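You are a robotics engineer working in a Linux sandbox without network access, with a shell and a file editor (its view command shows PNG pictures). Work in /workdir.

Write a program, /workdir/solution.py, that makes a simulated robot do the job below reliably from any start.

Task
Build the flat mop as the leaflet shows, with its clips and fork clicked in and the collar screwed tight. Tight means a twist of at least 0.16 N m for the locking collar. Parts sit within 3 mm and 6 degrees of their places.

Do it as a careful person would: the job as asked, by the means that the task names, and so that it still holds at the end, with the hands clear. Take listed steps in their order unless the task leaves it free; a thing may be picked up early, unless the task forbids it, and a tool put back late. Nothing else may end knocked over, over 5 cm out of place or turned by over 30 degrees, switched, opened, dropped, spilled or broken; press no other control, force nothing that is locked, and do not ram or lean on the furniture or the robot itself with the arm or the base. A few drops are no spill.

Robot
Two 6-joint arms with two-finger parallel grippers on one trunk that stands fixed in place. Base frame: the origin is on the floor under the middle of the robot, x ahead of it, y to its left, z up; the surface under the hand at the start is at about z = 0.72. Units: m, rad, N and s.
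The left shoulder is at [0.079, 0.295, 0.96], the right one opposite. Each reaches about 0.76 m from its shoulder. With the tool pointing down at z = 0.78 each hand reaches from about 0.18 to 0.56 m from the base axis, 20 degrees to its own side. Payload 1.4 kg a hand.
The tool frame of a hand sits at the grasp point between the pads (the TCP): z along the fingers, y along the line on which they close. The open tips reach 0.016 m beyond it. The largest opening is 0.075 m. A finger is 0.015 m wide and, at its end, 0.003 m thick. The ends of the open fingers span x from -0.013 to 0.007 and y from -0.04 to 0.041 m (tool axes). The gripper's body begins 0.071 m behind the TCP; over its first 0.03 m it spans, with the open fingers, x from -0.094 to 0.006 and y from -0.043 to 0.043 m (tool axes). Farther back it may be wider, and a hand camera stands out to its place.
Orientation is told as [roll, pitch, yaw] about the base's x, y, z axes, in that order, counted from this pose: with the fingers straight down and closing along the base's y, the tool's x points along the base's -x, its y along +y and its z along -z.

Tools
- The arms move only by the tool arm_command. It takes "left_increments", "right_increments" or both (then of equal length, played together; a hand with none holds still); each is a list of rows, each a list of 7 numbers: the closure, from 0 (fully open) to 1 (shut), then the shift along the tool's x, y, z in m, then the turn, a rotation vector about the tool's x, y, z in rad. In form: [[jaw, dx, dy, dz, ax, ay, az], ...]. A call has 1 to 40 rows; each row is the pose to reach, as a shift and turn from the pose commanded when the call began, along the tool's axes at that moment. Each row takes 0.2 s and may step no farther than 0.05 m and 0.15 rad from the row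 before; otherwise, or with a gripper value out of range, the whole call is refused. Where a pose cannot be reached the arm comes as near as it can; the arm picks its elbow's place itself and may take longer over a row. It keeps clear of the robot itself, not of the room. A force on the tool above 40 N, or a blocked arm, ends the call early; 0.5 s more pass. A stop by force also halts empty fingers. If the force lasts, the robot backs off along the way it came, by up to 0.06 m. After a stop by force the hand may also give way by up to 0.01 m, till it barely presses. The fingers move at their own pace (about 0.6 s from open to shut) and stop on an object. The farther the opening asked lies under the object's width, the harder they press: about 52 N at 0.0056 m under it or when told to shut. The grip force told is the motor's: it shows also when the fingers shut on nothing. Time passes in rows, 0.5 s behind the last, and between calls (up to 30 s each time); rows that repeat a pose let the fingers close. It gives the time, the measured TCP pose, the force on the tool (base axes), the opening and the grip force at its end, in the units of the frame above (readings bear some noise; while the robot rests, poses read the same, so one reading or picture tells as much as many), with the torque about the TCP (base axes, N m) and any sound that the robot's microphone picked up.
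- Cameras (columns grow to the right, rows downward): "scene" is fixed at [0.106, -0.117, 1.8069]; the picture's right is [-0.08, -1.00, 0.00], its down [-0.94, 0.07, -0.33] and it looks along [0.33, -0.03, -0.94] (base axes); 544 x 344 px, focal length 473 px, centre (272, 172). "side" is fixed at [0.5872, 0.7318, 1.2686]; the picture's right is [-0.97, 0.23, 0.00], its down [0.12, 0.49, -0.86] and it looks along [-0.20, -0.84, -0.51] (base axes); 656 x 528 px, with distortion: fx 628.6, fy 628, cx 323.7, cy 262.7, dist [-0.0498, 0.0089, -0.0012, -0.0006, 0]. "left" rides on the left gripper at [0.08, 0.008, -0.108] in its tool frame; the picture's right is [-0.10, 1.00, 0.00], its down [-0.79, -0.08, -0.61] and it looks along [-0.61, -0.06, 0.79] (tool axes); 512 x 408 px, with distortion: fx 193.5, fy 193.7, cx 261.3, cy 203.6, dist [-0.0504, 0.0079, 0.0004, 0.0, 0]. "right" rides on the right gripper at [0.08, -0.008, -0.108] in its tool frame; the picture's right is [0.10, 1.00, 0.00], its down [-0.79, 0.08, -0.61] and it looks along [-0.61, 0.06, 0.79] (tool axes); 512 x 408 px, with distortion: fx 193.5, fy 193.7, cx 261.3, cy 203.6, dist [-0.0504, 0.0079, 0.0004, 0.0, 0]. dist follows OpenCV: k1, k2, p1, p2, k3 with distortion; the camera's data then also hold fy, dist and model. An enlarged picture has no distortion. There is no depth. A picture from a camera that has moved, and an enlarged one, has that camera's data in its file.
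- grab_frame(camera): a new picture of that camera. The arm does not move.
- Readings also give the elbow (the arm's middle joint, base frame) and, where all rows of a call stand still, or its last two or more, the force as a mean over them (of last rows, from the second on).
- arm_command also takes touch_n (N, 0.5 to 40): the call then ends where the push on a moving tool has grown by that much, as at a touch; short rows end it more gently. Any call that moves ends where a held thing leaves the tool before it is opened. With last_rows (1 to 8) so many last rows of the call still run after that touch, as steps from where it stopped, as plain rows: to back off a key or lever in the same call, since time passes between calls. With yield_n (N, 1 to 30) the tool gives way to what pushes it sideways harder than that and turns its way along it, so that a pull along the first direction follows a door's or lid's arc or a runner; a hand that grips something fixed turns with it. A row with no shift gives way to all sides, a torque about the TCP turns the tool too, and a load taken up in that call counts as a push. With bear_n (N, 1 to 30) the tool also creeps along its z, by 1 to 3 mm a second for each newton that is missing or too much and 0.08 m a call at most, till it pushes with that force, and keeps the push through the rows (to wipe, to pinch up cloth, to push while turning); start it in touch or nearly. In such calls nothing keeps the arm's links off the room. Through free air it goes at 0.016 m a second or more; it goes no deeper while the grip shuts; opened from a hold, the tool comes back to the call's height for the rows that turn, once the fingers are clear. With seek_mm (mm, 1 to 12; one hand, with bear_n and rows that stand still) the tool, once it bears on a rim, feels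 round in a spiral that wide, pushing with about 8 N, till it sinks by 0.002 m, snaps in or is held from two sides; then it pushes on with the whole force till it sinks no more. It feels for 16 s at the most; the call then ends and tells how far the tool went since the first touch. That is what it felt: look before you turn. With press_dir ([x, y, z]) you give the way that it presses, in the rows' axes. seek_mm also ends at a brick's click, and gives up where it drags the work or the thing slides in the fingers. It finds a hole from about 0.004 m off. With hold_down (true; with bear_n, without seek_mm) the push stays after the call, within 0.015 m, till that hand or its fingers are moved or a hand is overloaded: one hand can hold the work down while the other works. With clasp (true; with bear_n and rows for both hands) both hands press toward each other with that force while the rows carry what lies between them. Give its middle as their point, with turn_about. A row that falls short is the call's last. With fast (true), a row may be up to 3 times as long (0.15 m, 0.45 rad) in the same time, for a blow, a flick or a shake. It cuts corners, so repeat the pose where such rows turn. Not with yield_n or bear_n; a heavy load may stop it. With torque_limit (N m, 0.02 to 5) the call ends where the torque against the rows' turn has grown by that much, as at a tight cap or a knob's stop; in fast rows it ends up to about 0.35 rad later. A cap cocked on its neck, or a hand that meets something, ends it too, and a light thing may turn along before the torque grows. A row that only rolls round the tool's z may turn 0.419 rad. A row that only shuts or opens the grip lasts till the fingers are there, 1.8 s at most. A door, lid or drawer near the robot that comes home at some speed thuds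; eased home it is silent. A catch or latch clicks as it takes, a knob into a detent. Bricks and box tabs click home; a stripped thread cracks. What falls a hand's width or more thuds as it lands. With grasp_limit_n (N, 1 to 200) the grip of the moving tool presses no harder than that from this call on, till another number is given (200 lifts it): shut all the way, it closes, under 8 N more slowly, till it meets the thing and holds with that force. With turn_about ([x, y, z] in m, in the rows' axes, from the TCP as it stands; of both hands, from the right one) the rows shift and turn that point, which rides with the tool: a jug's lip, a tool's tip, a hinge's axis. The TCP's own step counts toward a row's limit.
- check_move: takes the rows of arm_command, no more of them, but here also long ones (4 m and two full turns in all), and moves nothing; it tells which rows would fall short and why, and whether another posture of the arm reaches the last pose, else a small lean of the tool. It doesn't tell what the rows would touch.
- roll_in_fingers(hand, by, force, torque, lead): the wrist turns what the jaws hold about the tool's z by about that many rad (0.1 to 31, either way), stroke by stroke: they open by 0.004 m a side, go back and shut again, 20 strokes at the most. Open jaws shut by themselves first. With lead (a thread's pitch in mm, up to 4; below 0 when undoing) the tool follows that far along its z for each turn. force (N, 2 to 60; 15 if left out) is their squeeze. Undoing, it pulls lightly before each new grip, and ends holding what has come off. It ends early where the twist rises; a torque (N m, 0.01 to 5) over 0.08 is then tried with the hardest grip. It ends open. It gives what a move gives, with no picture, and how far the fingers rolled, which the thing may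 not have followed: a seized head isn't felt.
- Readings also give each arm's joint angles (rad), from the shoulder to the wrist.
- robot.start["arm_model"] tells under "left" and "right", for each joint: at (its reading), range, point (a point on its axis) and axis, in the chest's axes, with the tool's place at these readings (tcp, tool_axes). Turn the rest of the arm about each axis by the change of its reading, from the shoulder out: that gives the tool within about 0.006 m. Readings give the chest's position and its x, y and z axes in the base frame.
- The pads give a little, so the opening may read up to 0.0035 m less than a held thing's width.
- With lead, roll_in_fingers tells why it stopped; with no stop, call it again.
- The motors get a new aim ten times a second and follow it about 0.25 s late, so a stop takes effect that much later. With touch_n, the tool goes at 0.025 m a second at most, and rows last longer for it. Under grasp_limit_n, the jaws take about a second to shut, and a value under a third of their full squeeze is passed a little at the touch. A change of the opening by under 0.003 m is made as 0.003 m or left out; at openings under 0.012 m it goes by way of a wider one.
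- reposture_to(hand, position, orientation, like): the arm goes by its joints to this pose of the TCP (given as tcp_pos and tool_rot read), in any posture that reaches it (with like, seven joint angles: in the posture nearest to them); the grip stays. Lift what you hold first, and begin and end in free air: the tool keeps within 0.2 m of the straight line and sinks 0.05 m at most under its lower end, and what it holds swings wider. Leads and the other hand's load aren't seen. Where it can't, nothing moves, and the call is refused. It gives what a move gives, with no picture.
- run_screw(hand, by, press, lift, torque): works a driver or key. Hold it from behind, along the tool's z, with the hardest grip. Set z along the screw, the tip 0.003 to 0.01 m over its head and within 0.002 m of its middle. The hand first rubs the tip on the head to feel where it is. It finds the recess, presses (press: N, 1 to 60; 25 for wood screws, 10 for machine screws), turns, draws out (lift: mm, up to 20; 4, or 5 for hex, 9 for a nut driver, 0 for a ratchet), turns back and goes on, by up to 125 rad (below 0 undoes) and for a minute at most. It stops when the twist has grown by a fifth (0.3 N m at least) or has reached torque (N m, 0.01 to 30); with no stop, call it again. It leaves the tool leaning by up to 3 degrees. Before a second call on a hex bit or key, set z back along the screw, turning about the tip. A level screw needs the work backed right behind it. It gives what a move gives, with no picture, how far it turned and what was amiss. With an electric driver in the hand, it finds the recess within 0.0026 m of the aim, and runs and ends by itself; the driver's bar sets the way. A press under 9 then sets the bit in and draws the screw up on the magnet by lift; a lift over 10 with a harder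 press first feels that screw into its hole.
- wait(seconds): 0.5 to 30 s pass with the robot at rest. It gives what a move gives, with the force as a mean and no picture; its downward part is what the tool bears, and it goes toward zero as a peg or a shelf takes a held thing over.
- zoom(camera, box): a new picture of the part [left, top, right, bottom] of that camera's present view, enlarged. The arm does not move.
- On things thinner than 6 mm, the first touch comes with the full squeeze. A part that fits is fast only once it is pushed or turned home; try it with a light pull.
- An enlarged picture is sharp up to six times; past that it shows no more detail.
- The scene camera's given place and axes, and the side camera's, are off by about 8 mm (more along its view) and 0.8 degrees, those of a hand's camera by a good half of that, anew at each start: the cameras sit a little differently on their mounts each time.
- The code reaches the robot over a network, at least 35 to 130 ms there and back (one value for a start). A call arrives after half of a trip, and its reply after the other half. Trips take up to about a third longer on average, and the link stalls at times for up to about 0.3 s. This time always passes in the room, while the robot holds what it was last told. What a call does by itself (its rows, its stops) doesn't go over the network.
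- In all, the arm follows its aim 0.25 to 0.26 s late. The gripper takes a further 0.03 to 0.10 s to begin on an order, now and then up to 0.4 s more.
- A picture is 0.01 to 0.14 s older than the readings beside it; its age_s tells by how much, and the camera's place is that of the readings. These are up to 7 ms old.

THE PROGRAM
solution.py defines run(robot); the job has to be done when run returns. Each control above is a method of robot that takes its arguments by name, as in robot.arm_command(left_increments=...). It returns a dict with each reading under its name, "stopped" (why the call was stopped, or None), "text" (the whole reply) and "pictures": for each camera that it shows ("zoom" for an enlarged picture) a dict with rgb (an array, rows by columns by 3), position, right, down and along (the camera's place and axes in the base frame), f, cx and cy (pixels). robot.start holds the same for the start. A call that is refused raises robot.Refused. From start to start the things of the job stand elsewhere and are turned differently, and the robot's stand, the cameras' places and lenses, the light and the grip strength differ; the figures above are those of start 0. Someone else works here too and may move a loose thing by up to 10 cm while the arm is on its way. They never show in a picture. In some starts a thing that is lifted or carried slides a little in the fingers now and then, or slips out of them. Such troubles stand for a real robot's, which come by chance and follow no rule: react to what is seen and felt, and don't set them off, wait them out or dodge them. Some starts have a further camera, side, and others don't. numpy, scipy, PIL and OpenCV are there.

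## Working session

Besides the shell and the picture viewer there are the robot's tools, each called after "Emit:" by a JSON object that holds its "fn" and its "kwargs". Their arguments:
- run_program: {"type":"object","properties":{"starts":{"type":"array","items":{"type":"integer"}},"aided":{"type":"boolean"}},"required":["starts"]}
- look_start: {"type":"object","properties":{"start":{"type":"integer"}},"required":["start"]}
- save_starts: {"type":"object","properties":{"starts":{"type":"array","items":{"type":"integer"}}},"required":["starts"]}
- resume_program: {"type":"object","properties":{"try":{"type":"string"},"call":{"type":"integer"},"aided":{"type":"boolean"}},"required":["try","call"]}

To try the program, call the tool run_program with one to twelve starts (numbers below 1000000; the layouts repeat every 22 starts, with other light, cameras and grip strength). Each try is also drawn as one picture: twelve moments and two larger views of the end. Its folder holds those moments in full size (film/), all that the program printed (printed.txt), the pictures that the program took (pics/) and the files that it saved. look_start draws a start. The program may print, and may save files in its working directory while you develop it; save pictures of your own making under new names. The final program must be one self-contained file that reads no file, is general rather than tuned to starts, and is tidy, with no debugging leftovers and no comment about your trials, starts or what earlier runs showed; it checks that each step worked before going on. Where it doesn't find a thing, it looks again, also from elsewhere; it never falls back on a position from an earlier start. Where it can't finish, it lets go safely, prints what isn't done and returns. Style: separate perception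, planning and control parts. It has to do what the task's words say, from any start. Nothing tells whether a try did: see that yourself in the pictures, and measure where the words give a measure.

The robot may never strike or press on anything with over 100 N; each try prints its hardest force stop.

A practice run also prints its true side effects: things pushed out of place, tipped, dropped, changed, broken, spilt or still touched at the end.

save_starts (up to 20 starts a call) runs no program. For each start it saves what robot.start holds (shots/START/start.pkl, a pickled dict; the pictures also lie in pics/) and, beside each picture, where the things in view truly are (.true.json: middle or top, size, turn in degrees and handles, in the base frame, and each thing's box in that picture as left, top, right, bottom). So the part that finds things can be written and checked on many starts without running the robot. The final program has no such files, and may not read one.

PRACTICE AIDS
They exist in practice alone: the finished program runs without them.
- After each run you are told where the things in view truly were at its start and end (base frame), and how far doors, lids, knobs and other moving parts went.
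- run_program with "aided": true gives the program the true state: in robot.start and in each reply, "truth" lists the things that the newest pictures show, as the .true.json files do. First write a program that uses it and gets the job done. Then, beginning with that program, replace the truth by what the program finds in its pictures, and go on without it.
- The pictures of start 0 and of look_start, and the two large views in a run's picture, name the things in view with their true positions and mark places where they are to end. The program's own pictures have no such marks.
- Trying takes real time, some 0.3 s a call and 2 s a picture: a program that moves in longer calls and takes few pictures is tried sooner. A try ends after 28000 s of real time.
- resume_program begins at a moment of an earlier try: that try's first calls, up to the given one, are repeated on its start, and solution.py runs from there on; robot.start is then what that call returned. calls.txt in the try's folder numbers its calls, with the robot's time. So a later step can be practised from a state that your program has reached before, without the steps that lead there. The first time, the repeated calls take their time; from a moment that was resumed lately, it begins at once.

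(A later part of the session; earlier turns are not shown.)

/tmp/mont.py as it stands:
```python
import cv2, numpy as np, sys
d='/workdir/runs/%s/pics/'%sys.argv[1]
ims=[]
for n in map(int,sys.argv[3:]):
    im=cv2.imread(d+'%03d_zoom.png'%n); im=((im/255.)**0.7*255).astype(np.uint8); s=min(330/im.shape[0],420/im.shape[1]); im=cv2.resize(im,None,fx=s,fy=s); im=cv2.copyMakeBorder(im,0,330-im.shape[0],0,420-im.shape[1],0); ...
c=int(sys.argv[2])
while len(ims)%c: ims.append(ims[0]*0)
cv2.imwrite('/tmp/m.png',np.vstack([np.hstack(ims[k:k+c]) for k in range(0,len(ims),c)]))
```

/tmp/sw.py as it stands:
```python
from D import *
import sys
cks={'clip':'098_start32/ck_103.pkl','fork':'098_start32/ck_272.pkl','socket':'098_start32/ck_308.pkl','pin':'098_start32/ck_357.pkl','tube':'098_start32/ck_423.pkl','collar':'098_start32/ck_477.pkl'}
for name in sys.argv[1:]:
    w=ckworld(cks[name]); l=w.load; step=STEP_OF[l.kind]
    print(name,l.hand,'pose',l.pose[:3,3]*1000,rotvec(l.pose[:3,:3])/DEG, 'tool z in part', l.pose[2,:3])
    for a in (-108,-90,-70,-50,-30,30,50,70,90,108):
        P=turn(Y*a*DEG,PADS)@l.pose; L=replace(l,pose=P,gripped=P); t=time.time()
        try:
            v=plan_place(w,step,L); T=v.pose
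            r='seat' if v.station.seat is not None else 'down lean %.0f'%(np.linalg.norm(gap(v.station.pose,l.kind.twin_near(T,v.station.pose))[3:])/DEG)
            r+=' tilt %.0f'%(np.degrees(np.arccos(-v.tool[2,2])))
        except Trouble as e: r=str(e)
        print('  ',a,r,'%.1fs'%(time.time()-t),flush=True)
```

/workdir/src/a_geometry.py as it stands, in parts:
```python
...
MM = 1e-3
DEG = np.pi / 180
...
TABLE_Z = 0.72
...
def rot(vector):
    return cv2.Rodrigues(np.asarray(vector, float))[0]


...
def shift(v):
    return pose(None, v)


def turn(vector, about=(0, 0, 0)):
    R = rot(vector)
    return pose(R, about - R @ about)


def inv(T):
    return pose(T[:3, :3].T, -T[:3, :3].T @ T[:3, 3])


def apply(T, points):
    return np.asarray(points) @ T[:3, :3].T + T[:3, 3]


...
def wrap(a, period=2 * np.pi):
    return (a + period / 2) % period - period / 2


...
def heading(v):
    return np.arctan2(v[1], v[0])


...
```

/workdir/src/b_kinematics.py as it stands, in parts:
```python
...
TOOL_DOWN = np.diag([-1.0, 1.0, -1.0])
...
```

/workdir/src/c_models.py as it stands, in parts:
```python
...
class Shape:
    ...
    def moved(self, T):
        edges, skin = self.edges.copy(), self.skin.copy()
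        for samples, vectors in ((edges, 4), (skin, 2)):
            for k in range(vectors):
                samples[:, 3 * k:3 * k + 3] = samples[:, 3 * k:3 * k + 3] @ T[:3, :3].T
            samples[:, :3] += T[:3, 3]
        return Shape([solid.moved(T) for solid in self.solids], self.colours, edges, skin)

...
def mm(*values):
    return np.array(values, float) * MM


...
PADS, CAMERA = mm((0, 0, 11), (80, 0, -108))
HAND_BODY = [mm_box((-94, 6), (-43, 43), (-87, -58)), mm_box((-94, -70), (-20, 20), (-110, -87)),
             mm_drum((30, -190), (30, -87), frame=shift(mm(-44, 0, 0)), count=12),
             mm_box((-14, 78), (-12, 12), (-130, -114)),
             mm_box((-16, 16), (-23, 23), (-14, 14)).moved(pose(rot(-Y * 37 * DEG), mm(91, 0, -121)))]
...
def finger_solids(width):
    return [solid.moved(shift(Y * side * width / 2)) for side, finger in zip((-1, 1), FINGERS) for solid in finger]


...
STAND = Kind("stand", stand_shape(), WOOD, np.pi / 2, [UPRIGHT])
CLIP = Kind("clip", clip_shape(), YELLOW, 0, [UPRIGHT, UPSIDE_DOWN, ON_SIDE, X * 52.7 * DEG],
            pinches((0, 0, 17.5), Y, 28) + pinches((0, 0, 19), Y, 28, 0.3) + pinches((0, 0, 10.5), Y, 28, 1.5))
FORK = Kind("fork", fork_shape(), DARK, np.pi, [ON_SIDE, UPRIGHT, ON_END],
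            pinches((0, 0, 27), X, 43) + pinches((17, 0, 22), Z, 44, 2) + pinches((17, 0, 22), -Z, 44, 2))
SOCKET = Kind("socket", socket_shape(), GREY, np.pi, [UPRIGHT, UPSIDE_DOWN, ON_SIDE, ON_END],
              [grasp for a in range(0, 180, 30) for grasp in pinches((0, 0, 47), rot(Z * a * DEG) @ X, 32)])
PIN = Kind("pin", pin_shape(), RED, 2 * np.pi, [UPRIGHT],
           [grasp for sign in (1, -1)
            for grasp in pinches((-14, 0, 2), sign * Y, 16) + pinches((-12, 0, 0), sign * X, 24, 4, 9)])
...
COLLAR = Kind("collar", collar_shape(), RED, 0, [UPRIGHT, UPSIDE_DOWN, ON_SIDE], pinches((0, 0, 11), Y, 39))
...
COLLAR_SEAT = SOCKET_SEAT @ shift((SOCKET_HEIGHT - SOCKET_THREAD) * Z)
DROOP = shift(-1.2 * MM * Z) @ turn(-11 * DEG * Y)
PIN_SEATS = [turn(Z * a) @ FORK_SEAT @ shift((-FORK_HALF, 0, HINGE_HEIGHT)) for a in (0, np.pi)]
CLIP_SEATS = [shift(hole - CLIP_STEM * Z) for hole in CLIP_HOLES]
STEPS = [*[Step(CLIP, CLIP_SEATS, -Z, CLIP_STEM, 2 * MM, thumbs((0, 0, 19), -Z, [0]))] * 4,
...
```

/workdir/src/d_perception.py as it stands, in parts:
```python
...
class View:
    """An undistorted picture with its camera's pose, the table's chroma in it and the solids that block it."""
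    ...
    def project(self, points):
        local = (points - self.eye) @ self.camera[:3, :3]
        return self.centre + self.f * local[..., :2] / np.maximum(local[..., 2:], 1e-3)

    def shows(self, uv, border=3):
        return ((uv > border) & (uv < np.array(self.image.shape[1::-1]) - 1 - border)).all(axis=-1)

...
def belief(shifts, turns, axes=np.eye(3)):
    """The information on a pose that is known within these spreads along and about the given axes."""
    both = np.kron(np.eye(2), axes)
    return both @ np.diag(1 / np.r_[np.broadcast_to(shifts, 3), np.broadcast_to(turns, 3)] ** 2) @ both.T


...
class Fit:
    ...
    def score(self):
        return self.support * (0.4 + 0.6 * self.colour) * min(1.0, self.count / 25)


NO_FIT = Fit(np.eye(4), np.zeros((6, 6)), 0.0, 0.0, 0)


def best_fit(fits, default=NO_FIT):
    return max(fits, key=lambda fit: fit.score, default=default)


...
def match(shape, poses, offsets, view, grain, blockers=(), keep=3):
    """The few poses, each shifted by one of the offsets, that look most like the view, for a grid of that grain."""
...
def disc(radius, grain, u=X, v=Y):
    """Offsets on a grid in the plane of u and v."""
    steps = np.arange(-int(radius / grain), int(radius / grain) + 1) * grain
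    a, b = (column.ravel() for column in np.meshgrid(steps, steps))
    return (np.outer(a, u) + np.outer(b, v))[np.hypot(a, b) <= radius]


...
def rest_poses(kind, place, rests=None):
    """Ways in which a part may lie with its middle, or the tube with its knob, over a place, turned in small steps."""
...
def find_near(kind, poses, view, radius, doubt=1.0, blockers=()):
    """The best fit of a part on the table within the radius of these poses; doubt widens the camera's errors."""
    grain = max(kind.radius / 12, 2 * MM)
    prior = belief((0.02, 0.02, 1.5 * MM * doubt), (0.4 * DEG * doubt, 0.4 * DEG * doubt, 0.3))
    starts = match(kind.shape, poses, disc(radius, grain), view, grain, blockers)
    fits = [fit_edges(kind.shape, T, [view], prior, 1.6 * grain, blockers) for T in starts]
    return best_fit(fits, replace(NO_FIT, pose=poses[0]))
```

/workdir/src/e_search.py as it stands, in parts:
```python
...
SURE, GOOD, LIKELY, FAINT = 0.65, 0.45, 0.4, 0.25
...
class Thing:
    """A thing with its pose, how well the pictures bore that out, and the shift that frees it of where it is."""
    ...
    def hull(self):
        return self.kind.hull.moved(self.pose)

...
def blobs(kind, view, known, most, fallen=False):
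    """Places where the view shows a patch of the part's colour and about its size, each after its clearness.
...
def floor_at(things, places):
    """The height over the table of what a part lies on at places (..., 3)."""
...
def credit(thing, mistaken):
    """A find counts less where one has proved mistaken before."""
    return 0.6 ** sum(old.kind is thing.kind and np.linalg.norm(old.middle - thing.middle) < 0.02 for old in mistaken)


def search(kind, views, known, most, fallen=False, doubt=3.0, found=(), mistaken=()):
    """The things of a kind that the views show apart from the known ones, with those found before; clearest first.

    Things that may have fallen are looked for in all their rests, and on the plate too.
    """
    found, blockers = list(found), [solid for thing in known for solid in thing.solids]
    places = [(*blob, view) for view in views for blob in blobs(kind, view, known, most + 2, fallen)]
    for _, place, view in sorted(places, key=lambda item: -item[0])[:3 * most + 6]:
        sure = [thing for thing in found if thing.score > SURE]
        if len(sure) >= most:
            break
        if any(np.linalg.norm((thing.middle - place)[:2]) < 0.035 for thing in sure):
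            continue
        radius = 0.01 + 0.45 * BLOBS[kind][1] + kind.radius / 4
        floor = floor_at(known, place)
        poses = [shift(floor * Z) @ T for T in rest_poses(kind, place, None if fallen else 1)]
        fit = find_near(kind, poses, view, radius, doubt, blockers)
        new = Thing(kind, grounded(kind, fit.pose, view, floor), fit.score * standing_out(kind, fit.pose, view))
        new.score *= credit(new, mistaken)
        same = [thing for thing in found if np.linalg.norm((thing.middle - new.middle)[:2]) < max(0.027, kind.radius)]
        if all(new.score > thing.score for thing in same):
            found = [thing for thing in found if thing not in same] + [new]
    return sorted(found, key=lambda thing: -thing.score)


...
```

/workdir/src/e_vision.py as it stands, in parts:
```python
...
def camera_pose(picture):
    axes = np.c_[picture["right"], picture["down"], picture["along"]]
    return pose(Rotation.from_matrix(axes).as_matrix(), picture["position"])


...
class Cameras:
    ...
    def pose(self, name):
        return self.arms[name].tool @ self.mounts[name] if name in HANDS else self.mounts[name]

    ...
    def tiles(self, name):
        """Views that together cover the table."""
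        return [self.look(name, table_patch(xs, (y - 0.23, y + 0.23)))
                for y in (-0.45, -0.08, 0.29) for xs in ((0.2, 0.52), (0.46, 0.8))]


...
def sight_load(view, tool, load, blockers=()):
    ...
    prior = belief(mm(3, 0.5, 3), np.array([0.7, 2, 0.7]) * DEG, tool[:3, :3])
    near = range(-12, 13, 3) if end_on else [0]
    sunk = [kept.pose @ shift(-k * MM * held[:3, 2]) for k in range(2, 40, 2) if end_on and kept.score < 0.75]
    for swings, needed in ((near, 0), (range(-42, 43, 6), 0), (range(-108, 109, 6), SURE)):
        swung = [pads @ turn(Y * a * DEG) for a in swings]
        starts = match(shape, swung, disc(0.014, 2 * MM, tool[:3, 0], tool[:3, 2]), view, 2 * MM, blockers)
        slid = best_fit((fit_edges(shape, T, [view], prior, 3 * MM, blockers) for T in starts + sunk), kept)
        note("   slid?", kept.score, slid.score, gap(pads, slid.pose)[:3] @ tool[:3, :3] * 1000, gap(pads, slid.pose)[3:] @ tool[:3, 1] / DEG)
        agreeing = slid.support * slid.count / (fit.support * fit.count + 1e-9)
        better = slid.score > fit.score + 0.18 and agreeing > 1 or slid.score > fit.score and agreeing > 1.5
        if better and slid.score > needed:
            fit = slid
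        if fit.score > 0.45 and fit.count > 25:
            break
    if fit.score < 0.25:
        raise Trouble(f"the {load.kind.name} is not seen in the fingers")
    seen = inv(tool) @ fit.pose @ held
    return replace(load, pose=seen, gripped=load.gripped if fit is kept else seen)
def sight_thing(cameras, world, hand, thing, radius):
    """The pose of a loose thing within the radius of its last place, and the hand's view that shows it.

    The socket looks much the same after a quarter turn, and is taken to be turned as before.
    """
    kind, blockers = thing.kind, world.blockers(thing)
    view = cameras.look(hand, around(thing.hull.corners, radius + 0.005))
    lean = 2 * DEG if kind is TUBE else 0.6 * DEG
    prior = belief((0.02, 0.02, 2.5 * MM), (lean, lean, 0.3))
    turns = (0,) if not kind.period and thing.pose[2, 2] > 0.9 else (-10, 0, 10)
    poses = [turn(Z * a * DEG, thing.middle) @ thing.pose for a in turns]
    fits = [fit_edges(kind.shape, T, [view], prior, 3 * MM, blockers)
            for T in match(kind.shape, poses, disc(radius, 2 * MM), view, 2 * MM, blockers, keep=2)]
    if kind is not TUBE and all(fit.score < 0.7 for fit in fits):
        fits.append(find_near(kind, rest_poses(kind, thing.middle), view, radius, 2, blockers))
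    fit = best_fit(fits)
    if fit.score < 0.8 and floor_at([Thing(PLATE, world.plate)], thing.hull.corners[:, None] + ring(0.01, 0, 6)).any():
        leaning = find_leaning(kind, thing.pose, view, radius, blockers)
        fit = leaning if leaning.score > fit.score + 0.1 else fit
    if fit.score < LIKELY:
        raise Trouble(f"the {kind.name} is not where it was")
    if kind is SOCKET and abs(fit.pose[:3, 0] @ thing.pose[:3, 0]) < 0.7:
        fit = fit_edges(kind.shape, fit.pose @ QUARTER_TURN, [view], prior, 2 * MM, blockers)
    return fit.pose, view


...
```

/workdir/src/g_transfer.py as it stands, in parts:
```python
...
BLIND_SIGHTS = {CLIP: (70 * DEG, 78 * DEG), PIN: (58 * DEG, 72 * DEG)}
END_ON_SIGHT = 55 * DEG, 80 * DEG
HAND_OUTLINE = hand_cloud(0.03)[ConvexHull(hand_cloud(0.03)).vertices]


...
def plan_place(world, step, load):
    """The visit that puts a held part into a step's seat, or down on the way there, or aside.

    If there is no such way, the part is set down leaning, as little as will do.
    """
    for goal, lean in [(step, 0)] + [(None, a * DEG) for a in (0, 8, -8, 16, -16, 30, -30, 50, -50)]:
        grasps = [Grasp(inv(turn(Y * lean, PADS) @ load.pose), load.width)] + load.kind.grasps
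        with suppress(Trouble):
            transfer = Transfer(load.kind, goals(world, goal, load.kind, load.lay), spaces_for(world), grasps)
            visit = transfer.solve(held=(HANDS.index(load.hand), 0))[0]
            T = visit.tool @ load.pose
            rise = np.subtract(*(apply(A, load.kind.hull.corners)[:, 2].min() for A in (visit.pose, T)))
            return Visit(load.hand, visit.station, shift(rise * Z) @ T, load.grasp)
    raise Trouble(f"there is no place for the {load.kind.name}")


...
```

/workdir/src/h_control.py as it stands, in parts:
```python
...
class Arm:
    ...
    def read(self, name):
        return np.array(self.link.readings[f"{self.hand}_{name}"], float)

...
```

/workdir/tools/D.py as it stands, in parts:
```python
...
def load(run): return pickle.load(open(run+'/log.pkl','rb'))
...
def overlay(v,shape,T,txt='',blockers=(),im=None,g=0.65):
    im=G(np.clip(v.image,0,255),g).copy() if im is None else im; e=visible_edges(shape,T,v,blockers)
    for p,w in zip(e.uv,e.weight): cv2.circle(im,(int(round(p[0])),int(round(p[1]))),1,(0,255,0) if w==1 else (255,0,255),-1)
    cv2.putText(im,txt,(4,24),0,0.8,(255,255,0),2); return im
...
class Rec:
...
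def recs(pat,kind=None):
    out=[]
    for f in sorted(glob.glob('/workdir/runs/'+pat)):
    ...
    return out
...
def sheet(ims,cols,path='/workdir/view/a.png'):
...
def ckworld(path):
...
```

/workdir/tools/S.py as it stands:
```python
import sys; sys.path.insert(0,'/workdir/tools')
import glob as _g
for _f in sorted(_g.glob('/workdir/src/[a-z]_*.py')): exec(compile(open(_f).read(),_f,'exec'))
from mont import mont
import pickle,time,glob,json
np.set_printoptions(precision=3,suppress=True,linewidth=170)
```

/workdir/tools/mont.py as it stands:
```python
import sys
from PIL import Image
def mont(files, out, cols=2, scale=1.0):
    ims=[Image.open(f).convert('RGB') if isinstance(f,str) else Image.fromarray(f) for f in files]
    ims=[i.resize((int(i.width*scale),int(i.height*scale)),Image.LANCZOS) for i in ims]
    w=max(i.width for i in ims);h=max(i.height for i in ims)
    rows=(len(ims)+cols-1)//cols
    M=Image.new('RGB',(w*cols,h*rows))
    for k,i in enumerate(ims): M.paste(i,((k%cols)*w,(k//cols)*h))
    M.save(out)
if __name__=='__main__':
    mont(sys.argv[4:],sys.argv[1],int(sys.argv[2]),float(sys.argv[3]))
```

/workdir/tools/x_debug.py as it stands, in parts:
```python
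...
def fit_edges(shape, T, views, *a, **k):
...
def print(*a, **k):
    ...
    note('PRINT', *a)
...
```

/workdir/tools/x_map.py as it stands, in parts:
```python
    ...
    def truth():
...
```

```bash
cd /workdir; cat > /tmp/r189.py <<'E'
from D import *
w=ckworld('101_start189/ck_316.pkl'); d=w.d
st=pickle.load(open('/workdir/shots/189/start.pkl','rb'))
rd0=pose(Rotation.from_euler('xyz',st['right_tool_rot']).as_matrix()@TOOL_DOWN,st['right_tcp_pos'])
nom=inv(rd0)@camera_pose(st['pictures']['right'])
def view(n,width):
    f='/workdir/runs/100_start189/pics/%03d_zoom.'%n; j=json.load(open(f+'json')); rgb=cv2.imread(f+'png')[...,::-1].copy()
    tool=w.calibration.tool('right',camera_pose(j)@inv(nom))
    bl=[s.moved(tool) for s in finger_solids(width)+HAND_BODY[:1]]
    v=View(rgb,tool@d['mounts']['right'],j['f'],(j['cx']-.5,j['cy']-.5),d['chromas']['right'],bl); v.rgb=rgb; v.tool=tool; return v
class Cam:
    def __init__(s,v): s.v=v
    def look(s,*a): return s.v
if __name__=='__main__':
    ims=[]
    for n,wd in ((378,0.032),(384,0.036)):
        v=view(n,wd); pads=apply(v.tool@shift(0.06*Z),PADS); print(n,'pads',pads)
        fits={}
        for name,yaw in (('true',np.arctan2(-0.83,0.55)),('flip',np.arctan2(0.83,-0.55))):
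            T=pose(rot(Z*yaw),np.r_[pads[:2],TABLE_Z+0.0079]); T=T@shift(0.014*X)
            prior = belief((0.02, 0.02, 2.5 * MM), (0.6*DEG, 0.6*DEG, 0.3))
            poses = [turn(Z * a * DEG, apply(T,PIN.middle)) @ T for a in (-10,0,10)]
            fs=[fit_edges(PIN.shape,S,[v],prior,3*MM) for S in match(PIN.shape,poses,disc(0.01,2*MM),v,2*MM,keep=2)]
            f=best_fit(fs); print(' ',name,[('%.2f %.2f n%d'%(x.support,x.colour,x.count)) for x in fs],'score %.2f'%f.score,f.pose[:3,3],np.degrees(heading(f.pose[:3,0])))
            ims.append(overlay(v,PIN.shape,f.pose,'%d %s %.2f'%(n,name,f.score)))
            f=find_near(PIN,rest_poses(PIN,apply(T,PIN.middle)),v,0.01,2); print('   near %.2f %.2f n%d'%(f.support,f.colour,f.count),'score %.2f'%f.score,f.pose[:3,3],np.degrees(heading(f.pose[:3,0])))
    sheet(ims,2)
E
tools/py /tmp/r189.py
```

```text
378 pads [0.358 0.005 0.722]
  true ['1.00 0.94 n99'] score 0.96 [ 0.366 -0.001  0.728] -60.13463220549156
   near 1.00 0.94 n99 score 0.96 [ 0.366 -0.001  0.728] -60.13181169098236
  flip ['0.58 0.87 n99', '0.58 0.87 n99'] score 0.54 [0.354 0.019 0.728] 119.83312498189424
   near 0.58 0.87 n99 score 0.54 [0.354 0.019 0.728] 119.8287015324791
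384 pads [0.362 0.01  0.734]
  true ['1.00 0.94 n83', '0.67 0.87 n77'] score 0.97 [ 0.368 -0.004  0.726] -60.02841445222745
   near 1.00 0.95 n83 score 0.97 [ 0.368 -0.004  0.726] -60.04084661591553
  flip ['0.50 0.68 n123', '0.50 0.68 n123'] score 0.41 [0.356 0.017 0.727] 119.62040051123955
   near 0.50 0.68 n123 score 0.41 [0.356 0.017 0.726] 119.63360981826719
```

```bash
cd /workdir; cat > /tmp/r189b.py <<'E'
exec(open('/tmp/r189.py').read().split("if __name__")[0])
fs=sorted(glob.glob('/workdir/runs/100_start189/pics/*_zoom.json'))
sc=[(f,json.load(open(f))) for f in fs]; sc=[(f,j) for f,j in sc if j['position'][2]>1.7]
print([os.path.basename(f)[:3] for f,j in sc])
def sview(f,j):
    rgb=cv2.imread(f[:-4]+'png')[...,::-1].copy(); v=View(rgb,d['mounts']['scene'],j['f'],(j['cx']-.5,j['cy']-.5),d['chromas']['scene'],[]); v.rgb=rgb; return v
ims=[]
for f,j in sc:
    n=int(os.path.basename(f)[:3])
    if n>360: break
    v=sview(f,j); uv=v.project(np.array([0.584,-0.079,0.728]))
    if not v.shows(uv,20) or v.f<700: continue
    b=[(r,p) for r,p in blobs(PIN,v,[],3) if np.linalg.norm(p-[0.584,-0.079,0.728])<0.06]
    for r,p in b:
        fit=find_near(PIN,rest_poses(PIN,p,1),v,0.01+0.45*0.008+PIN.radius/4,3)
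        print(n,v.f,'blob',r,p,'score %.2f'%fit.score,apply(fit.pose,PIN.middle),np.degrees(heading(fit.pose[:3,0])))
        im=overlay(v,PIN.shape,fit.pose); u=uv.astype(int); ims.append(cv2.resize(im[max(u[1]-70,0):u[1]+90,max(u[0]-60,0):u[0]+60],None,fx=2,fy=2))
sheet(ims,6)
v=view(359,0.036); pads=apply(v.tool@shift(0.06*Z),PADS); print(pads, 'tool x', v.tool[:3,0])
E
tools/py /tmp/r189b.py; grep -n "found pin\|search pin" runs/101_start189/log.txt
```

```text
['004', '005', '018', '019', '020', '021', '022', '023', '025', '052', '053', '058', '059', '060', '061', '062', '063', '398', '399', '404', '405', '406', '407', '408', '409', '415', '416', '420', '421', '422', '423', '424', '425', '427', '428', '432', '433', '434', '435', '436', '437', '439', '441', '445', '446', '447', '448', '449', '450', '452', '453', '457', '458', '459', '460', '461', '462', '464', '465', '469', '470', '471', '472', '473', '474', '476', '477', '481', '482', '483', '484', '485', '486', '488', '490', '494', '495', '496', '497', '498', '499', '501', '502', '506', '507', '508', '509', '510', '511']
5 1712.9 blob 0.36290157 [ 0.599 -0.078  0.728] score 0.61 [ 0.589 -0.076  0.728] -177.93232024738234
5 1712.9 blob 0.33577082 [ 0.578 -0.078  0.728] score 0.61 [ 0.589 -0.076  0.728] -177.93427248605283
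20 934.3 blob 0.61321104 [ 0.611 -0.075  0.728] score 0.59 [ 0.589 -0.076  0.726] -176.48065658545423
20 934.3 blob 0.2642192 [ 0.575 -0.078  0.728] score 0.59 [ 0.589 -0.076  0.726] -176.5914564283881
21 856.2 blob 0.6073564 [ 0.611 -0.078  0.728] score 0.51 [ 0.589 -0.077  0.727] -176.8074569728142
23 958.1 blob 0.56659013 [ 0.608 -0.075  0.728] score 0.59 [ 0.589 -0.076  0.727] -176.5403716361075
23 958.1 blob 0.27509955 [ 0.575 -0.078  0.728] score 0.59 [ 0.589 -0.076  0.726] -176.5680278368847
58 831.3 blob 0.5512254 [ 0.608 -0.075  0.728] score 0.71 [ 0.634 -0.074  0.728] 3.1365334564375216
60 934.5 blob 0.599785 [ 0.611 -0.075  0.728] score 0.59 [ 0.589 -0.076  0.727] -176.37856569730107
60 934.5 blob 0.27354568 [ 0.572 -0.078  0.728] score 0.59 [ 0.589 -0.076  0.727] -176.38153442917937
61 856.2 blob 0.609084 [ 0.611 -0.075  0.728] score 0.51 [ 0.589 -0.076  0.726] -176.610469071097
[ 0.607 -0.073  0.733] tool x [-0.828 -0.028 -0.56 ]
31:[54 11s]   search pin [0.59]
42:[70 22s]   found pin 0.589 [ 0.59 -0.08  0.73] err [ 4.8  2.3 -0.2] true [0.584, -0.079, 0.728] yaw 1.0 tilt 0
```

View /workdir/view/a.png

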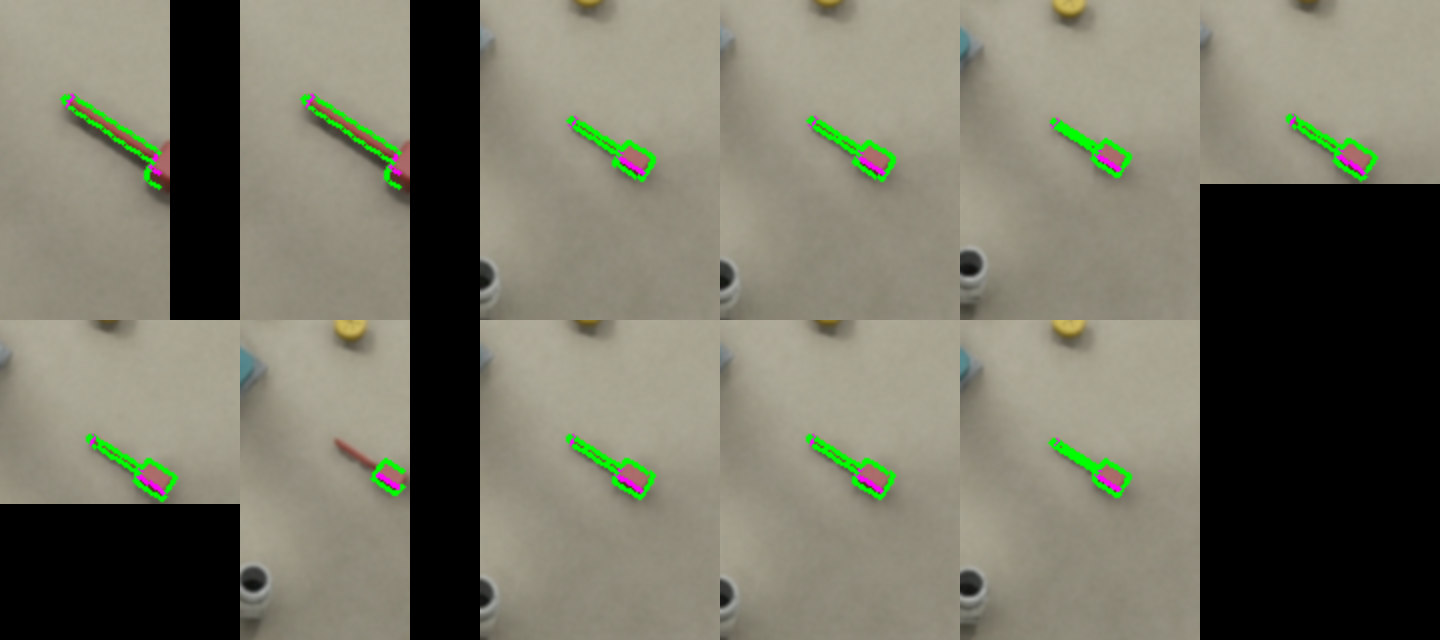

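```bash
cd /workdir; ls runs/*/rec/*thing.pkl | wc -l; ls runs/*/rec/*tiles.pkl | wc -l; grep -n "def rec\|def unplain\|class Rec" -A14 tools/D.py | cut -c1-260 | head -50
```

```text
2294
666
39:class Rec:
40-    def __init__(s,f):
41-        s.__dict__.update({k:_rich(v) for k,v in pickle.load(open(f,'rb')).items()}); s.file=f
42-        if isinstance(getattr(s,'kind',0),str): s.kind=BY[s.kind]
43:def recs(pat,kind=None):
44-    out=[]
45-    for f in sorted(glob.glob('/workdir/runs/'+pat)):
46-        if kind is None or pickle.load(open(f,'rb')).get('kind')==kind: out.append(Rec(f))
47-    return out
48-def big(v,shape,T,scale=2,g=0.55,txt=''):
49-    im=cv2.resize(G(v.rgb,g),None,fx=scale,fy=scale,interpolation=cv2.INTER_CUBIC); e=visible_edges(shape,T,v)
50-    for p,w in zip((e.uv+.5)*scale-.5,e.weight): cv2.circle(im,(int(round(p[0])),int(round(p[1]))),1,(0,255,0) if w==1 else (0,0,255),-1)
51-    uv=v.project(apply(T,shape.corners))*scale; lo=np.maximum(uv.min(0)-25,0).astype(int); hi=(uv.max(0)+25).astype(int)
52-    im=im[lo[1]:hi[1],lo[0]:hi[0]].copy(); cv2.putText(im,txt,(4,18),0,0.55,(255,255,0),2); return im
53-def sheet(ims,cols,path='/workdir/view/a.png'):
54-    h=max(i.shape[0] for i in ims); w=max(i.shape[1] for i in ims); rows=-(-len(ims)//cols); S=np.zeros((h*rows,w*cols,3),np.uint8)
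55-    for k,i in enumerate(ims): S[k//cols*h:k//cols*h+i.shape[0],k%cols*w:k%cols*w+i.shape[1]]=i
56-    cv2.imwrite(path,S[...,::-1])
57-_KINDS=[PLATE,LEAFLET,STAND,CLIP,FORK,SOCKET,PIN,TUBE,COLLAR]
```

```bash
cd /workdir; cat > /tmp/pf.py <<'E'
from D import *
import sys
R=recs('0[5-9]*/rec/*thing.pkl','pin')+recs('1*/rec/*thing.pkl','pin')
R=R[int(sys.argv[1])::2]
out=[]
for r in R:
    v=r.view; T=r.result
    prior = belief((0.02, 0.02, 2.5 * MM), (0.6*DEG, 0.6*DEG, 0.3))
    a=fit_edges(PIN.shape,T,[v],prior,3*MM,r.blockers)
    F=T@turn(Z*np.pi,mm(-11.9,0,0))
    b=best_fit(fit_edges(PIN.shape,S,[v],prior,3*MM,r.blockers) for S in match(PIN.shape,[F],disc(0.006,2*MM),v,2*MM,r.blockers,keep=2))
    out.append((r.file[14:],a.score,a.support*a.count,b.score,b.support*b.count,r.truth[-40:]))
pickle.dump(out,open('/tmp/pf%s.pkl'%sys.argv[1],'wb'))
E
(tools/py /tmp/pf.py 0 & tools/py /tmp/pf.py 1; wait); python - <<'E'
import pickle,numpy as np
o=sum((pickle.load(open('/tmp/pf%d.pkl'%k,'rb')) for k in (0,1)),[])
a=np.array([x[1:5] for x in o]); print(len(a)); 
print('true score pct',np.percentile(a[:,0],[0,2,10,50,90]).round(2)); print('flip score pct',np.percentile(a[:,2],[0,10,50,90,98,100]).round(2))
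for x in sorted(o,key=lambda x:x[1]-x[3])[:25]: print(x[0],*['%.2f'%y for y in x[1:5]],x[5])
print()
for x in sorted(o,key=lambda x:x[2]/max(x[4],1))[:12]: print(x[0],*['%.2f'%y for y in x[1:5]],x[5])
E
```

```text
217
true score pct [0.47 0.72 0.9  0.94 0.96]
flip score pct [0.34 0.49 0.57 0.68 0.72 0.74]
054_start44/rec/476_thing.pkl 0.61 77.25 0.62 53.23  [0.348, 0.003, 0.733] yaw 148.0 tilt 83
054_start44/rec/482_thing.pkl 0.47 69.18 0.46 47.40  [0.348, 0.003, 0.733] yaw 148.0 tilt 83
054_start44/rec/456_thing.pkl 0.55 70.08 0.52 42.64 [0.426, 0.002, 0.732] yaw -151.0 tilt 90
054_start44/rec/461_thing.pkl 0.62 79.37 0.56 57.81 [0.426, 0.002, 0.732] yaw -151.0 tilt 90
062_start67/rec/319_thing.pkl 0.79 95.63 0.58 59.54 [0.461, -0.404, 0.728] yaw -160.0 tilt 0
069_start67/rec/302_thing.pkl 0.77 93.88 0.56 57.88 [0.461, -0.404, 0.728] yaw -160.0 tilt 0
060_start45/rec/308_thing.pkl 0.92 112.94 0.71 59.72 [0.361, -0.103, 0.728] yaw -149.0 tilt 0
066_start95/rec/347_thing.pkl 0.93 113.88 0.71 60.55 e [0.38, -0.179, 0.728] yaw -60.0 tilt 0
089_start173/rec/327_thing.pkl 0.96 109.94 0.74 64.27  [0.353, -0.198, 0.728] yaw -90.0 tilt 0
054_start41/rec/369_thing.pkl 0.96 110.71 0.74 63.42 ue [0.352, -0.2, 0.728] yaw -91.0 tilt 0
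081_start131/rec/326_thing.pkl 0.95 104.93 0.72 64.41  [0.425, -0.005, 0.728] yaw -60.0 tilt 0
062_start74/rec/294_thing.pkl 0.95 125.87 0.72 63.71 e [0.427, -0.48, 0.728] yaw -59.0 tilt 0
098_start173/rec/329_thing.pkl 0.95 109.57 0.72 64.02  [0.352, -0.199, 0.728] yaw -90.0 tilt 0
062_start67/rec/337_thing.pkl 0.94 113.35 0.71 60.37  [0.422, -0.105, 0.728] yaw -60.0 tilt 0
063_start85/rec/318_thing.pkl 0.93 109.51 0.69 62.12  [0.353, -0.198, 0.728] yaw -90.0 tilt 0
060_start45/rec/292_thing.pkl 0.79 94.96 0.54 56.99 [0.461, -0.404, 0.728] yaw -160.0 tilt 0
081_start115/rec/311_thing.pkl 0.93 124.77 0.68 59.72 e [0.424, 0.029, 0.728] yaw -60.0 tilt 0
060_start52/rec/298_thing.pkl 0.94 124.20 0.69 62.12 [0.414, -0.496, 0.728] yaw -120.0 tilt 0
081_start129/rec/325_thing.pkl 0.95 109.78 0.69 63.21 e [0.35, -0.198, 0.728] yaw -90.0 tilt 0
061_start63/rec/335_thing.pkl 0.95 109.44 0.70 62.34 [0.411, -0.419, 0.728] yaw -120.0 tilt 0
062_start68/rec/319_thing.pkl 0.95 120.11 0.70 60.61 e [0.311, 0.058, 0.728] yaw -30.0 tilt 0
069_start67/rec/317_thing.pkl 0.93 112.69 0.67 58.90  [0.419, -0.105, 0.728] yaw -59.0 tilt 0
054_start39/rec/366_thing.pkl 0.91 119.44 0.65 60.30 e [0.426, 0.22, 0.728] yaw -120.0 tilt 0
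069_start29/rec/318_thing.pkl 0.96 115.87 0.70 61.35 e [0.423, -0.27, 0.728] yaw -90.0 tilt 0
060_start49/rec/298_thing.pkl 0.93 101.44 0.67 62.34 e [0.424, 0.026, 0.728] yaw -60.0 tilt 0

058_start44/rec/420_thing.pkl 0.70 24.18 0.34 21.73 [0.462, -0.129, 0.759] yaw -89.0 tilt 10
052_start32/rec/474_thing.pkl 0.98 92.33 0.49 74.65 e [0.356, 0.101, 0.728] yaw -59.0 tilt 0
098_start32/rec/345_thing.pkl 0.98 92.95 0.49 73.72 [0.435, -0.314, 0.728] yaw -119.0 tilt 0
061_start54/rec/350_thing.pkl 0.96 93.71 0.50 73.67 [0.422, -0.314, 0.728] yaw -119.0 tilt 0
098_start10/rec/550_thing.pkl 0.96 93.07 0.51 72.89  [0.42, -0.315, 0.728] yaw -120.0 tilt 0
061_start54/rec/334_thing.pkl 0.97 95.12 0.50 73.80  [0.716, -0.194, 0.728] yaw 158.0 tilt 0
098_start32/rec/330_thing.pkl 0.97 96.29 0.50 74.03  [0.716, -0.194, 0.728] yaw 158.0 tilt 0
052_start32/rec/456_thing.pkl 0.97 96.08 0.50 73.31  [0.716, -0.194, 0.728] yaw 158.0 tilt 0
063_start76/rec/394_thing.pkl 0.98 94.32 0.46 71.80 ue [0.373, 0.04, 0.728] yaw -59.0 tilt 0
098_start10/rec/534_thing.pkl 0.96 94.32 0.47 71.48  [0.716, -0.194, 0.728] yaw 158.0 tilt 0
054_start44/rec/461_thing.pkl 0.62 79.37 0.56 57.81 [0.426, 0.002, 0.732] yaw -151.0 tilt 90
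063_start76/rec/374_thing.pkl 0.96 94.83 0.45 68.68  [0.716, -0.194, 0.728] yaw 158.0 tilt 0
```

```bash
cd /workdir; python - <<'E'
import re
def sub(f,a,b):
    s=open(f).read(); assert s.count(a)==1,(f,a,s.count(a)); open(f,'w').write(s.replace(a,b))
sub('src/d_perception.py','''        return self.support * (0.4 + 0.6 * self.colour) * min(1.0, self.count / 25)
''','''        return self.support * (0.4 + 0.6 * self.colour) * min(1.0, self.count / 25)

    @property
    def evidence(self):
        return self.support * self.count
''')
sub('src/e_vision.py','''        agreeing = slid.support * slid.count / (fit.support * fit.count + 1e-9)
''','''        agreeing = slid.evidence / (fit.evidence + 1e-9)
''')
sub('src/e_vision.py','''    The socket looks much the same after a quarter turn, and is taken to be turned as before.
''','''    The socket looks much the same after a quarter turn, and is taken to be turned as before. The pin's head looks the
    same from both ends, so its shaft is sought on the other side too.
''')
sub('src/e_vision.py','''    fit = best_fit(fits)
    if fit.score < 0.8 and floor_at(''','''    fit = best_fit(fits)
    if kind is PIN:
        other = fit_edges(kind.shape, fit.pose @ END_FOR_END, [view], prior, 3 * MM, blockers)
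        fit = other if other.score > fit.score and other.evidence > fit.evidence else fit
    if fit.score < 0.8 and floor_at(''')
sub('src/c_models.py','''DROOP = shift(-1.2 * MM * Z) @ turn(-11 * DEG * Y)
''','''DROOP = shift(-1.2 * MM * Z) @ turn(-11 * DEG * Y)
END_FOR_END = turn(Z * np.pi, mm(-11.9, 0, 0))
''')
sub('src/e_search.py','''        new.score *= credit(new, mistaken)
''','''        new.score *= credit(new, mistaken) * in_frame(kind, fit.pose, view)
''')
sub('src/e_search.py','''def search(kind, views''','''def in_frame(kind, T, view):
    """A find counts less where it runs out of the picture, as nothing there can speak against it."""
    return 0.6 + 0.4 * view.shows(view.project(apply(T, kind.hull.corners))).mean()


def search(kind, views''')
sub('src/g_transfer.py','''    for goal, lean in [(step, 0)] + [(None, a * DEG) for a in (0, 8, -8, 16, -16, 30, -30, 50, -50)]:
''','''    for goal, lean in [(step, 0), (None, 0)] + [(None, side * lean) for lean in LEANS for side in (1, -1)]:
''')
sub('src/g_transfer.py','''END_ON_SIGHT = 55 * DEG, 80 * DEG
''','''END_ON_SIGHT = 55 * DEG, 80 * DEG
LEANS = np.array([8, 16, 30, 50, 60, 80, 100, 120, 150]) * DEG
''')
E
grep -n "^def turn" -A6 src/a_geometry.py
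(tools/py /tmp/sw.py pin clip  > /tmp/sw1.txt 2>&1 &  tools/py /tmp/sw.py socket collar > /tmp/sw2.txt 2>&1; wait); cat /tmp/sw1.txt /tmp/sw2.txt
cat > /tmp/r189c.py <<'E'
exec(open('/tmp/r189.py').read().split("if __name__")[0])
w.loose=[t for t in w.loose if t.kind is not PIN]
for n,wd,yaw,rad in ((359,0.036,0.0,0.02),(378,0.032,np.arctan2(0.83,-0.55),0.01),(384,0.036,np.arctan2(0.83,-0.55),0.02)):
    v=view(n,wd); pads=apply(v.tool@shift(0.06*Z),PADS)
    for flip in (0,np.pi):
        T=pose(rot(Z*(yaw+flip)),np.r_[pads[:2],TABLE_Z+0.0079])@shift(0.014*X)
        P,_=sight_thing(Cam(v),w,'right',Thing(PIN,T),rad); print(n,'prior',np.degrees(wrap(yaw+flip)).round(),'->',np.degrees(heading(P[:3,0])).round(1),P[:3,3])
E
tools/py /tmp/r189c.py
```

```text
59:def turn(vector, about=(0, 0, 0)):
60-    R = rot(vector)
61-    return pose(R, about - R @ about)
62-
63-
64-def inv(T):
65-    return pose(T[:3, :3].T, -T[:3, :3].T @ T[:3, 3])
pin right pose [14.048 -0.221 11.064] [179.864  -0.319  -5.741] tool z in part [-0.064  0.001 -0.998]
   -108 down lean 80 tilt 24 2.2s
   -90 down lean 50 tilt 36 1.4s
   -70 down lean 30 tilt 36 1.2s
   -50 down lean 8 tilt 38 0.6s
   -30 down lean 0 tilt 26 2.3s
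   30 down lean 0 tilt 34 4.6s
   50 down lean 8 tilt 46 1.2s
   70 down lean 30 tilt 44 1.5s
   90 down lean 50 tilt 44 1.7s
   108 down lean 80 tilt 32 3.2s
clip right pose [-8.738 -0.054 26.286] [  0.009 146.196  -0.025] tool z in part [-0.556 -0.    -0.831]
   -108 down lean 100 tilt 42 2.7s
   -90 down lean 100 tilt 24 2.8s
   -70 down lean 80 tilt 24 2.4s
   -50 down lean 50 tilt 34 1.5s
   -30 down lean 30 tilt 34 1.2s
   30 seat tilt 4 0.4s
   50 seat tilt 16 0.4s
   70 seat tilt 36 0.4s
   90 seat tilt 56 0.3s
   108 down lean 30 tilt 44 1.4s
socket right pose [-0.432  0.117 56.008] [127.135 127.218  -0.089] tool z in part [-0.003  0.001 -1.   ]
   -108 down lean 60 tilt 48 2.5s
   -90 down lean 50 tilt 40 1.6s
   -70 down lean 16 tilt 54 0.9s
   -50 seat tilt 50 0.2s
   -30 seat tilt 30 0.2s
   30 seat tilt 30 0.2s
   50 seat tilt 50 0.2s
   70 down lean 8 tilt 62 0.7s
   90 down lean 30 tilt 60 1.4s
   108 down lean 50 tilt 58 1.7s
collar right pose [-8.393 -0.011 17.028] [ -0.061 131.336   0.118] tool z in part [-0.751  0.001 -0.66 ]
   -108 down lean 120 tilt 37 2.2s
   -90 down lean 100 tilt 39 1.8s
   -70 down lean 80 tilt 39 1.7s
   -50 down lean 50 tilt 49 0.8s
   -30 seat tilt 79 0.1s
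   30 down lean 0 tilt 19 3.6s
   50 down lean 0 tilt 1 3.9s
   70 down lean 0 tilt 21 4.3s
   90 down lean 0 tilt 41 4.7s
   108 down lean 0 tilt 59 1.3s
359 prior 0.0 -> -178.4 [ 0.602 -0.076  0.728]
359 prior -180.0 -> -178.4 [ 0.603 -0.076  0.728]
378 prior 124.0 -> -60.3 [ 0.366 -0.002  0.729]
378 prior -56.0 -> -60.1 [ 0.366 -0.001  0.728]
384 prior 124.0 -> -60.0 [ 0.368 -0.004  0.725]
384 prior -56.0 -> -60.0 [ 0.368 -0.004  0.726]
```

```bash
cd /workdir; cat > /tmp/tl.py <<'E'
from D import *
import S, sys
runs=sorted(glob.glob('/workdir/runs/0[6-9]*_start*'))+sorted(glob.glob('/workdir/runs/1*_start*'))
seen=set(); F=[]
for r in runs:
    s=int(r.split('start')[1]); fs=sorted(glob.glob(r+'/rec/*tiles.pkl'))
    if len(fs)>1 and s not in seen and int(os.path.basename(fs[1])[:3])<90: seen.add(s); F.append(fs[1])
F=F[int(sys.argv[1])::2][:26]
new_frame=S.in_frame; t0=time.time()
for f in F:
    r=Rec(f)
    if r.name!='scene': continue
    res=[]
    for fr in (lambda *a:1.0,new_frame):
        S.in_frame=fr; known=[]; 
        for kind,n in ((STAND,1),(CLIP,4),(COLLAR,1),(PIN,1),(FORK,1),(SOCKET,1)):
            known+=[t for t in search(kind,r.views,known,n)[:n] if t.score>FAINT]
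        res.append(known)
    msg=[]
    for a in res[0]:
        b=min((t for t in res[1] if t.kind is a.kind),key=lambda t:np.linalg.norm(t.middle-a.middle),default=None)
        if b is None: msg.append('%s LOST %.2f'%(a.kind.name,a.score)); continue
        dd=np.linalg.norm(a.middle-b.middle)
        if dd>0.004 or abs(a.score-b.score)>0.04: msg.append('%s d%.0f %.2f->%.2f'%(a.kind.name,dd*1000,a.score,b.score))
    print(f[14:28],len(res[0]),len(res[1]),'min %.2f'%min(t.score for t in res[1]),msg,flush=True)
    if time.time()-t0>480: break
E
(tools/py /tmp/tl.py 0 > /tmp/tl0.txt 2>&1 & tools/py /tmp/tl.py 1 > /tmp/tl1.txt 2>&1; wait); cat /tmp/tl0.txt /tmp/tl1.txt
```

```text
060_start45/re 8 8 min 0.32 ['clip d2 0.59->0.54']
060_start47/re 9 9 min 0.28 []
060_start49/re 9 9 min 0.40 []
060_start51/re 8 8 min 0.52 ['clip d3 0.66->0.56']
061_start53/re 9 9 min 0.65 []
061_start55/re 9 9 min 0.53 []
061_start57/re 9 9 min 0.32 []
061_start59/re 8 8 min 0.52 []
061_start61/re 9 9 min 0.51 []
061_start63/re 9 9 min 0.48 ['socket d5 0.59->0.58']
062_start67/re 9 9 min 0.26 []
062_start69/re 9 9 min 0.41 ['clip d0 0.68->0.61', 'clip d0 0.55->0.41']
062_start71/re 9 9 min 0.57 []
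062_start73/re 9 9 min 0.47 []
062_start75/re 9 9 min 0.53 ['clip d0 0.70->0.56']
063_start77/re 9 9 min 0.49 []
063_start79/re 9 9 min 0.51 []
063_start81/re 8 8 min 0.55 []
063_start83/re 9 9 min 0.47 []
063_start85/re 9 9 min 0.54 []
066_start95/re 9 9 min 0.62 []
068_start65/re 9 9 min 0.47 []
077_start106/r 8 8 min 0.51 ['clip d0 0.70->0.66']
077_start150/r 9 9 min 0.49 ['pin d854 0.71->0.82']
081_start124/r 9 9 min 0.51 []
081_start126/r 9 9 min 0.38 []
060_start46/re 9 9 min 0.39 ['clip d0 0.68->0.53', 'socket d513 0.39->0.39']
060_start48/re 9 9 min 0.55 ['collar d1 0.73->0.64', 'socket d2 0.59->0.55']
060_start50/re 8 8 min 0.50 []
060_start52/re 9 9 min 0.47 ['clip d0 0.57->0.47']
061_start54/re 9 9 min 0.67 []
061_start56/re 9 8 min 0.46 ['fork LOST 0.30', 'socket d1 0.65->0.70']
061_start58/re 9 9 min 0.48 []
061_start60/re 9 9 min 0.68 []
061_start62/re 9 9 min 0.44 []
062_start66/re 9 9 min 0.45 ['clip d3 0.61->0.54', 'clip d0 0.57->0.45']
062_start68/re 9 9 min 0.57 []
062_start70/re 9 9 min 0.53 ['clip d0 0.74->0.62']
062_start72/re 9 9 min 0.53 ['clip d3 0.65->0.59']
062_start74/re 9 9 min 0.59 ['socket d2 0.75->0.64']
063_start76/re 9 9 min 0.56 []
063_start78/re 9 9 min 0.42 ['collar d1 0.71->0.63']
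063_start80/re 9 9 min 0.62 []
063_start82/re 9 9 min 0.50 []
063_start84/re 9 9 min 0.53 ['stand d0 0.96->0.77']
066_start92/re 9 9 min 0.57 []
068_start21/re 9 9 min 0.66 []
069_start29/re 9 9 min 0.40 []
077_start128/r 9 9 min 0.54 []
081_start115/r 9 8 min 0.51 ['fork LOST 0.28']
081_start125/r 9 9 min 0.41 []
081_start127/r 9 9 min 0.52 ['clip d0 0.71->0.56']
```

```bash
cd /workdir; cat runs/100_start188/printed.txt; python - <<'E'
import json,glob,os,cv2,numpy as np
fs=sorted(glob.glob('/workdir/runs/100_start188/pics/*_zoom.json'),key=lambda f:int(os.path.basename(f).split('_')[0]))
for f in fs:
    j=json.load(open(f)); n=int(os.path.basename(f).split('_')[0])
    if n<380 or j['position'][2]>1.7: continue
    im=cv2.imread(f[:-4]+'png').astype(float); red=((im[...,2]>1.8*im[...,1]+10)).mean()
    if red>0.02: print(n,'%.2f'%red,j['position'],j['f'],end=' | ')
E
```

```text
The clip has clicked in.
The clip has clicked in.
The clip has clicked in.
The clip has clicked in.
The fork has clicked in.
The socket is on.
The pin is on.
The tube is on.
Trouble: the collar is not where it was.
Trouble: the collar has slid too far in the fingers.
Trouble: the collar has slid too far in the fingers.
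The collar is on.
The collar has taken a twist of 0.20 N m.
Done.
381 0.05 [0.4966, -0.0919, 0.8325] 637.4 | 389 0.05 [0.4953, -0.1158, 0.8558] 765.0 | 394 0.03 [0.4773, 0.0033, 0.9288] 550.3 | 404 0.04 [0.4736, -0.0188, 0.8912] 521.0 | 407 0.02 [0.3738, 0.1052, 0.8988] 423.5 | 410 0.03 [0.3755, 0.0988, 0.9006] 454.2 | 448 0.03 [0.3677, 0.065, 0.9568] 716.8 | 530 0.03 [0.3515, -0.1472, 0.9254] 848.5 | 546 0.10 [0.2495, -0.0933, 0.9192] 918.2 | 550 0.08 [0.2995, -0.1392, 0.9263] 848.0 | 559 0.17 [0.2942, -0.1219, 0.8943] 877.5 | 561 0.19 [0.6021, -0.1605, 0.9365] 869.9 | 569 0.13 [0.5957, -0.1821, 0.9655] 1015.7 | 573 0.10 [0.5687, -0.2787, 0.9578] 839.7 | 581 0.14 [0.5838, -0.2278, 0.9382] 877.5 | 586 0.08 [0.3774, 0.0606, 1.153] 613.7 | 587 0.06 [0.3774, 0.0606, 1.153] 676.9 | 605 0.13 [0.4338, -0.2632, 0.8914] 861.2 | 611 0.12 [0.4353, -0.2321, 0.9239] 1064.6 | 615 0.08 [0.4235, -0.2732, 0.9251] 855.2 | 623 0.16 [0.4157, -0.2914, 0.8928] 893.8 | 626 0.14 [0.4349, -0.2933, 0.8803] 855.8 | 634 0.12 [0.4389, -0.2746, 0.9169] 1031.0 | 639 0.07 [0.4201, -0.2325, 0.9256] 811.4 | 646 0.18 [0.4191, -0.212, 0.8922] 869.9 | 648 0.19 [0.6017, -0.1604, 0.9372] 869.9 | 657 0.13 [0.5971, -0.1815, 0.9657] 1015.7 | 661 0.10 [0.5698, -0.2763, 0.9588] 847.4 | 671 0.14 [0.5846, -0.2268, 0.9422] 877.5 | 676 0.08 [0.3763, 0.0614, 1.1536] 621.9 | 677 0.06 [0.3763, 0.0614, 1.1536] 675.0 | 694 0.13 [0.5879, -0.2095, 0.9384] 876.2 | 701 0.13 [0.5742, -0.249, 0.9638] 1026.2 | 705 0.09 [0.5664, -0.275, 0.9574] 830.2 | 714 0.14 [0.5827, -0.2271, 0.9409] 884.0 | 720 0.07 [0.3795, 0.061, 1.1487] 613.7 | 721 0.06 [0.3796, 0.061, 1.1487] 670.5 | 728 0.15 [0.3444, 0.0678, 1.1329] 874.4 | 730 0.16 [0.3438, 0.0681, 1.1174] 884.0 | 732 0.15 [0.3439, 0.0675, 1.1061] 884.0 | 734 0.15 [0.3437, 0.0679, 1.1052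] 877.5 | 736 0.15 [0.3442, 0.0692, 1.103] 869.3 | 738 0.15 [0.3437, 0.0693, 1.1031] 877.5 | 746 0.02 [0.304, 0.0802, 1.0092] 436.7 | 747 0.16 [0.304, 0.0803, 1.0092] 1155.7 | 1104 0.03 [0.4708, 0.3083, 0.9439] 488.2 | 1105 0.10 [0.4708, 0.3083, 0.9439] 1142.6 | 1109 0.10 [0.1489, -0.0465, 1.0299] 1142.6 | 1113 0.04 [0.2934, 0.0753, 0.9201] 295.8 | 1120 0.04 [0.2921, 0.0743, 0.9083] 263.4 | 1121 0.29 [0.2921, 0.0743, 0.9083] 824.8 | 1125 0.04 [0.2941, 0.0762, 0.9221] 298.8 | 1131 0.04 [0.2923, 0.0755, 0.9074] 262.6 | 1132 0.29 [0.2923, 0.0755, 0.9074] 822.8 | 
```

```bash
cd /workdir; python /tmp/mont.py 100_start188 4 573 581 586 587 661 671 676 677 705 714 720 721 >/dev/null; for n in 586 676 720; do cat runs/100_start188/pics/${n}_zoom.json; echo; done
```

```text
{"position": [0.3774, 0.0606, 1.153], "right": [-0.1879, -0.9793, 0.0752], "down": [-0.967, 0.1711, -0.1884], "along": [0.1716, -0.1082, -0.9792], "f": 613.7, "cx": 258.5, "cy": 174.4, "age_s": 0.034}
{"position": [0.3763, 0.0614, 1.1536], "right": [-0.1836, -0.9798, 0.0782], "down": [-0.9689, 0.167, -0.1825], "along": [0.1658, -0.1092, -0.9801], "f": 621.9, "cx": 258.5, "cy": 182.1, "age_s": 0.029}
{"position": [0.3795, 0.061, 1.1487], "right": [-0.1869, -0.9788, 0.0836], "down": [-0.9706, 0.1708, -0.1692], "along": [0.1513, -0.1129, -0.982], "f": 613.7, "cx": 258.5, "cy": 175.9, "age_s": 0.038}
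```

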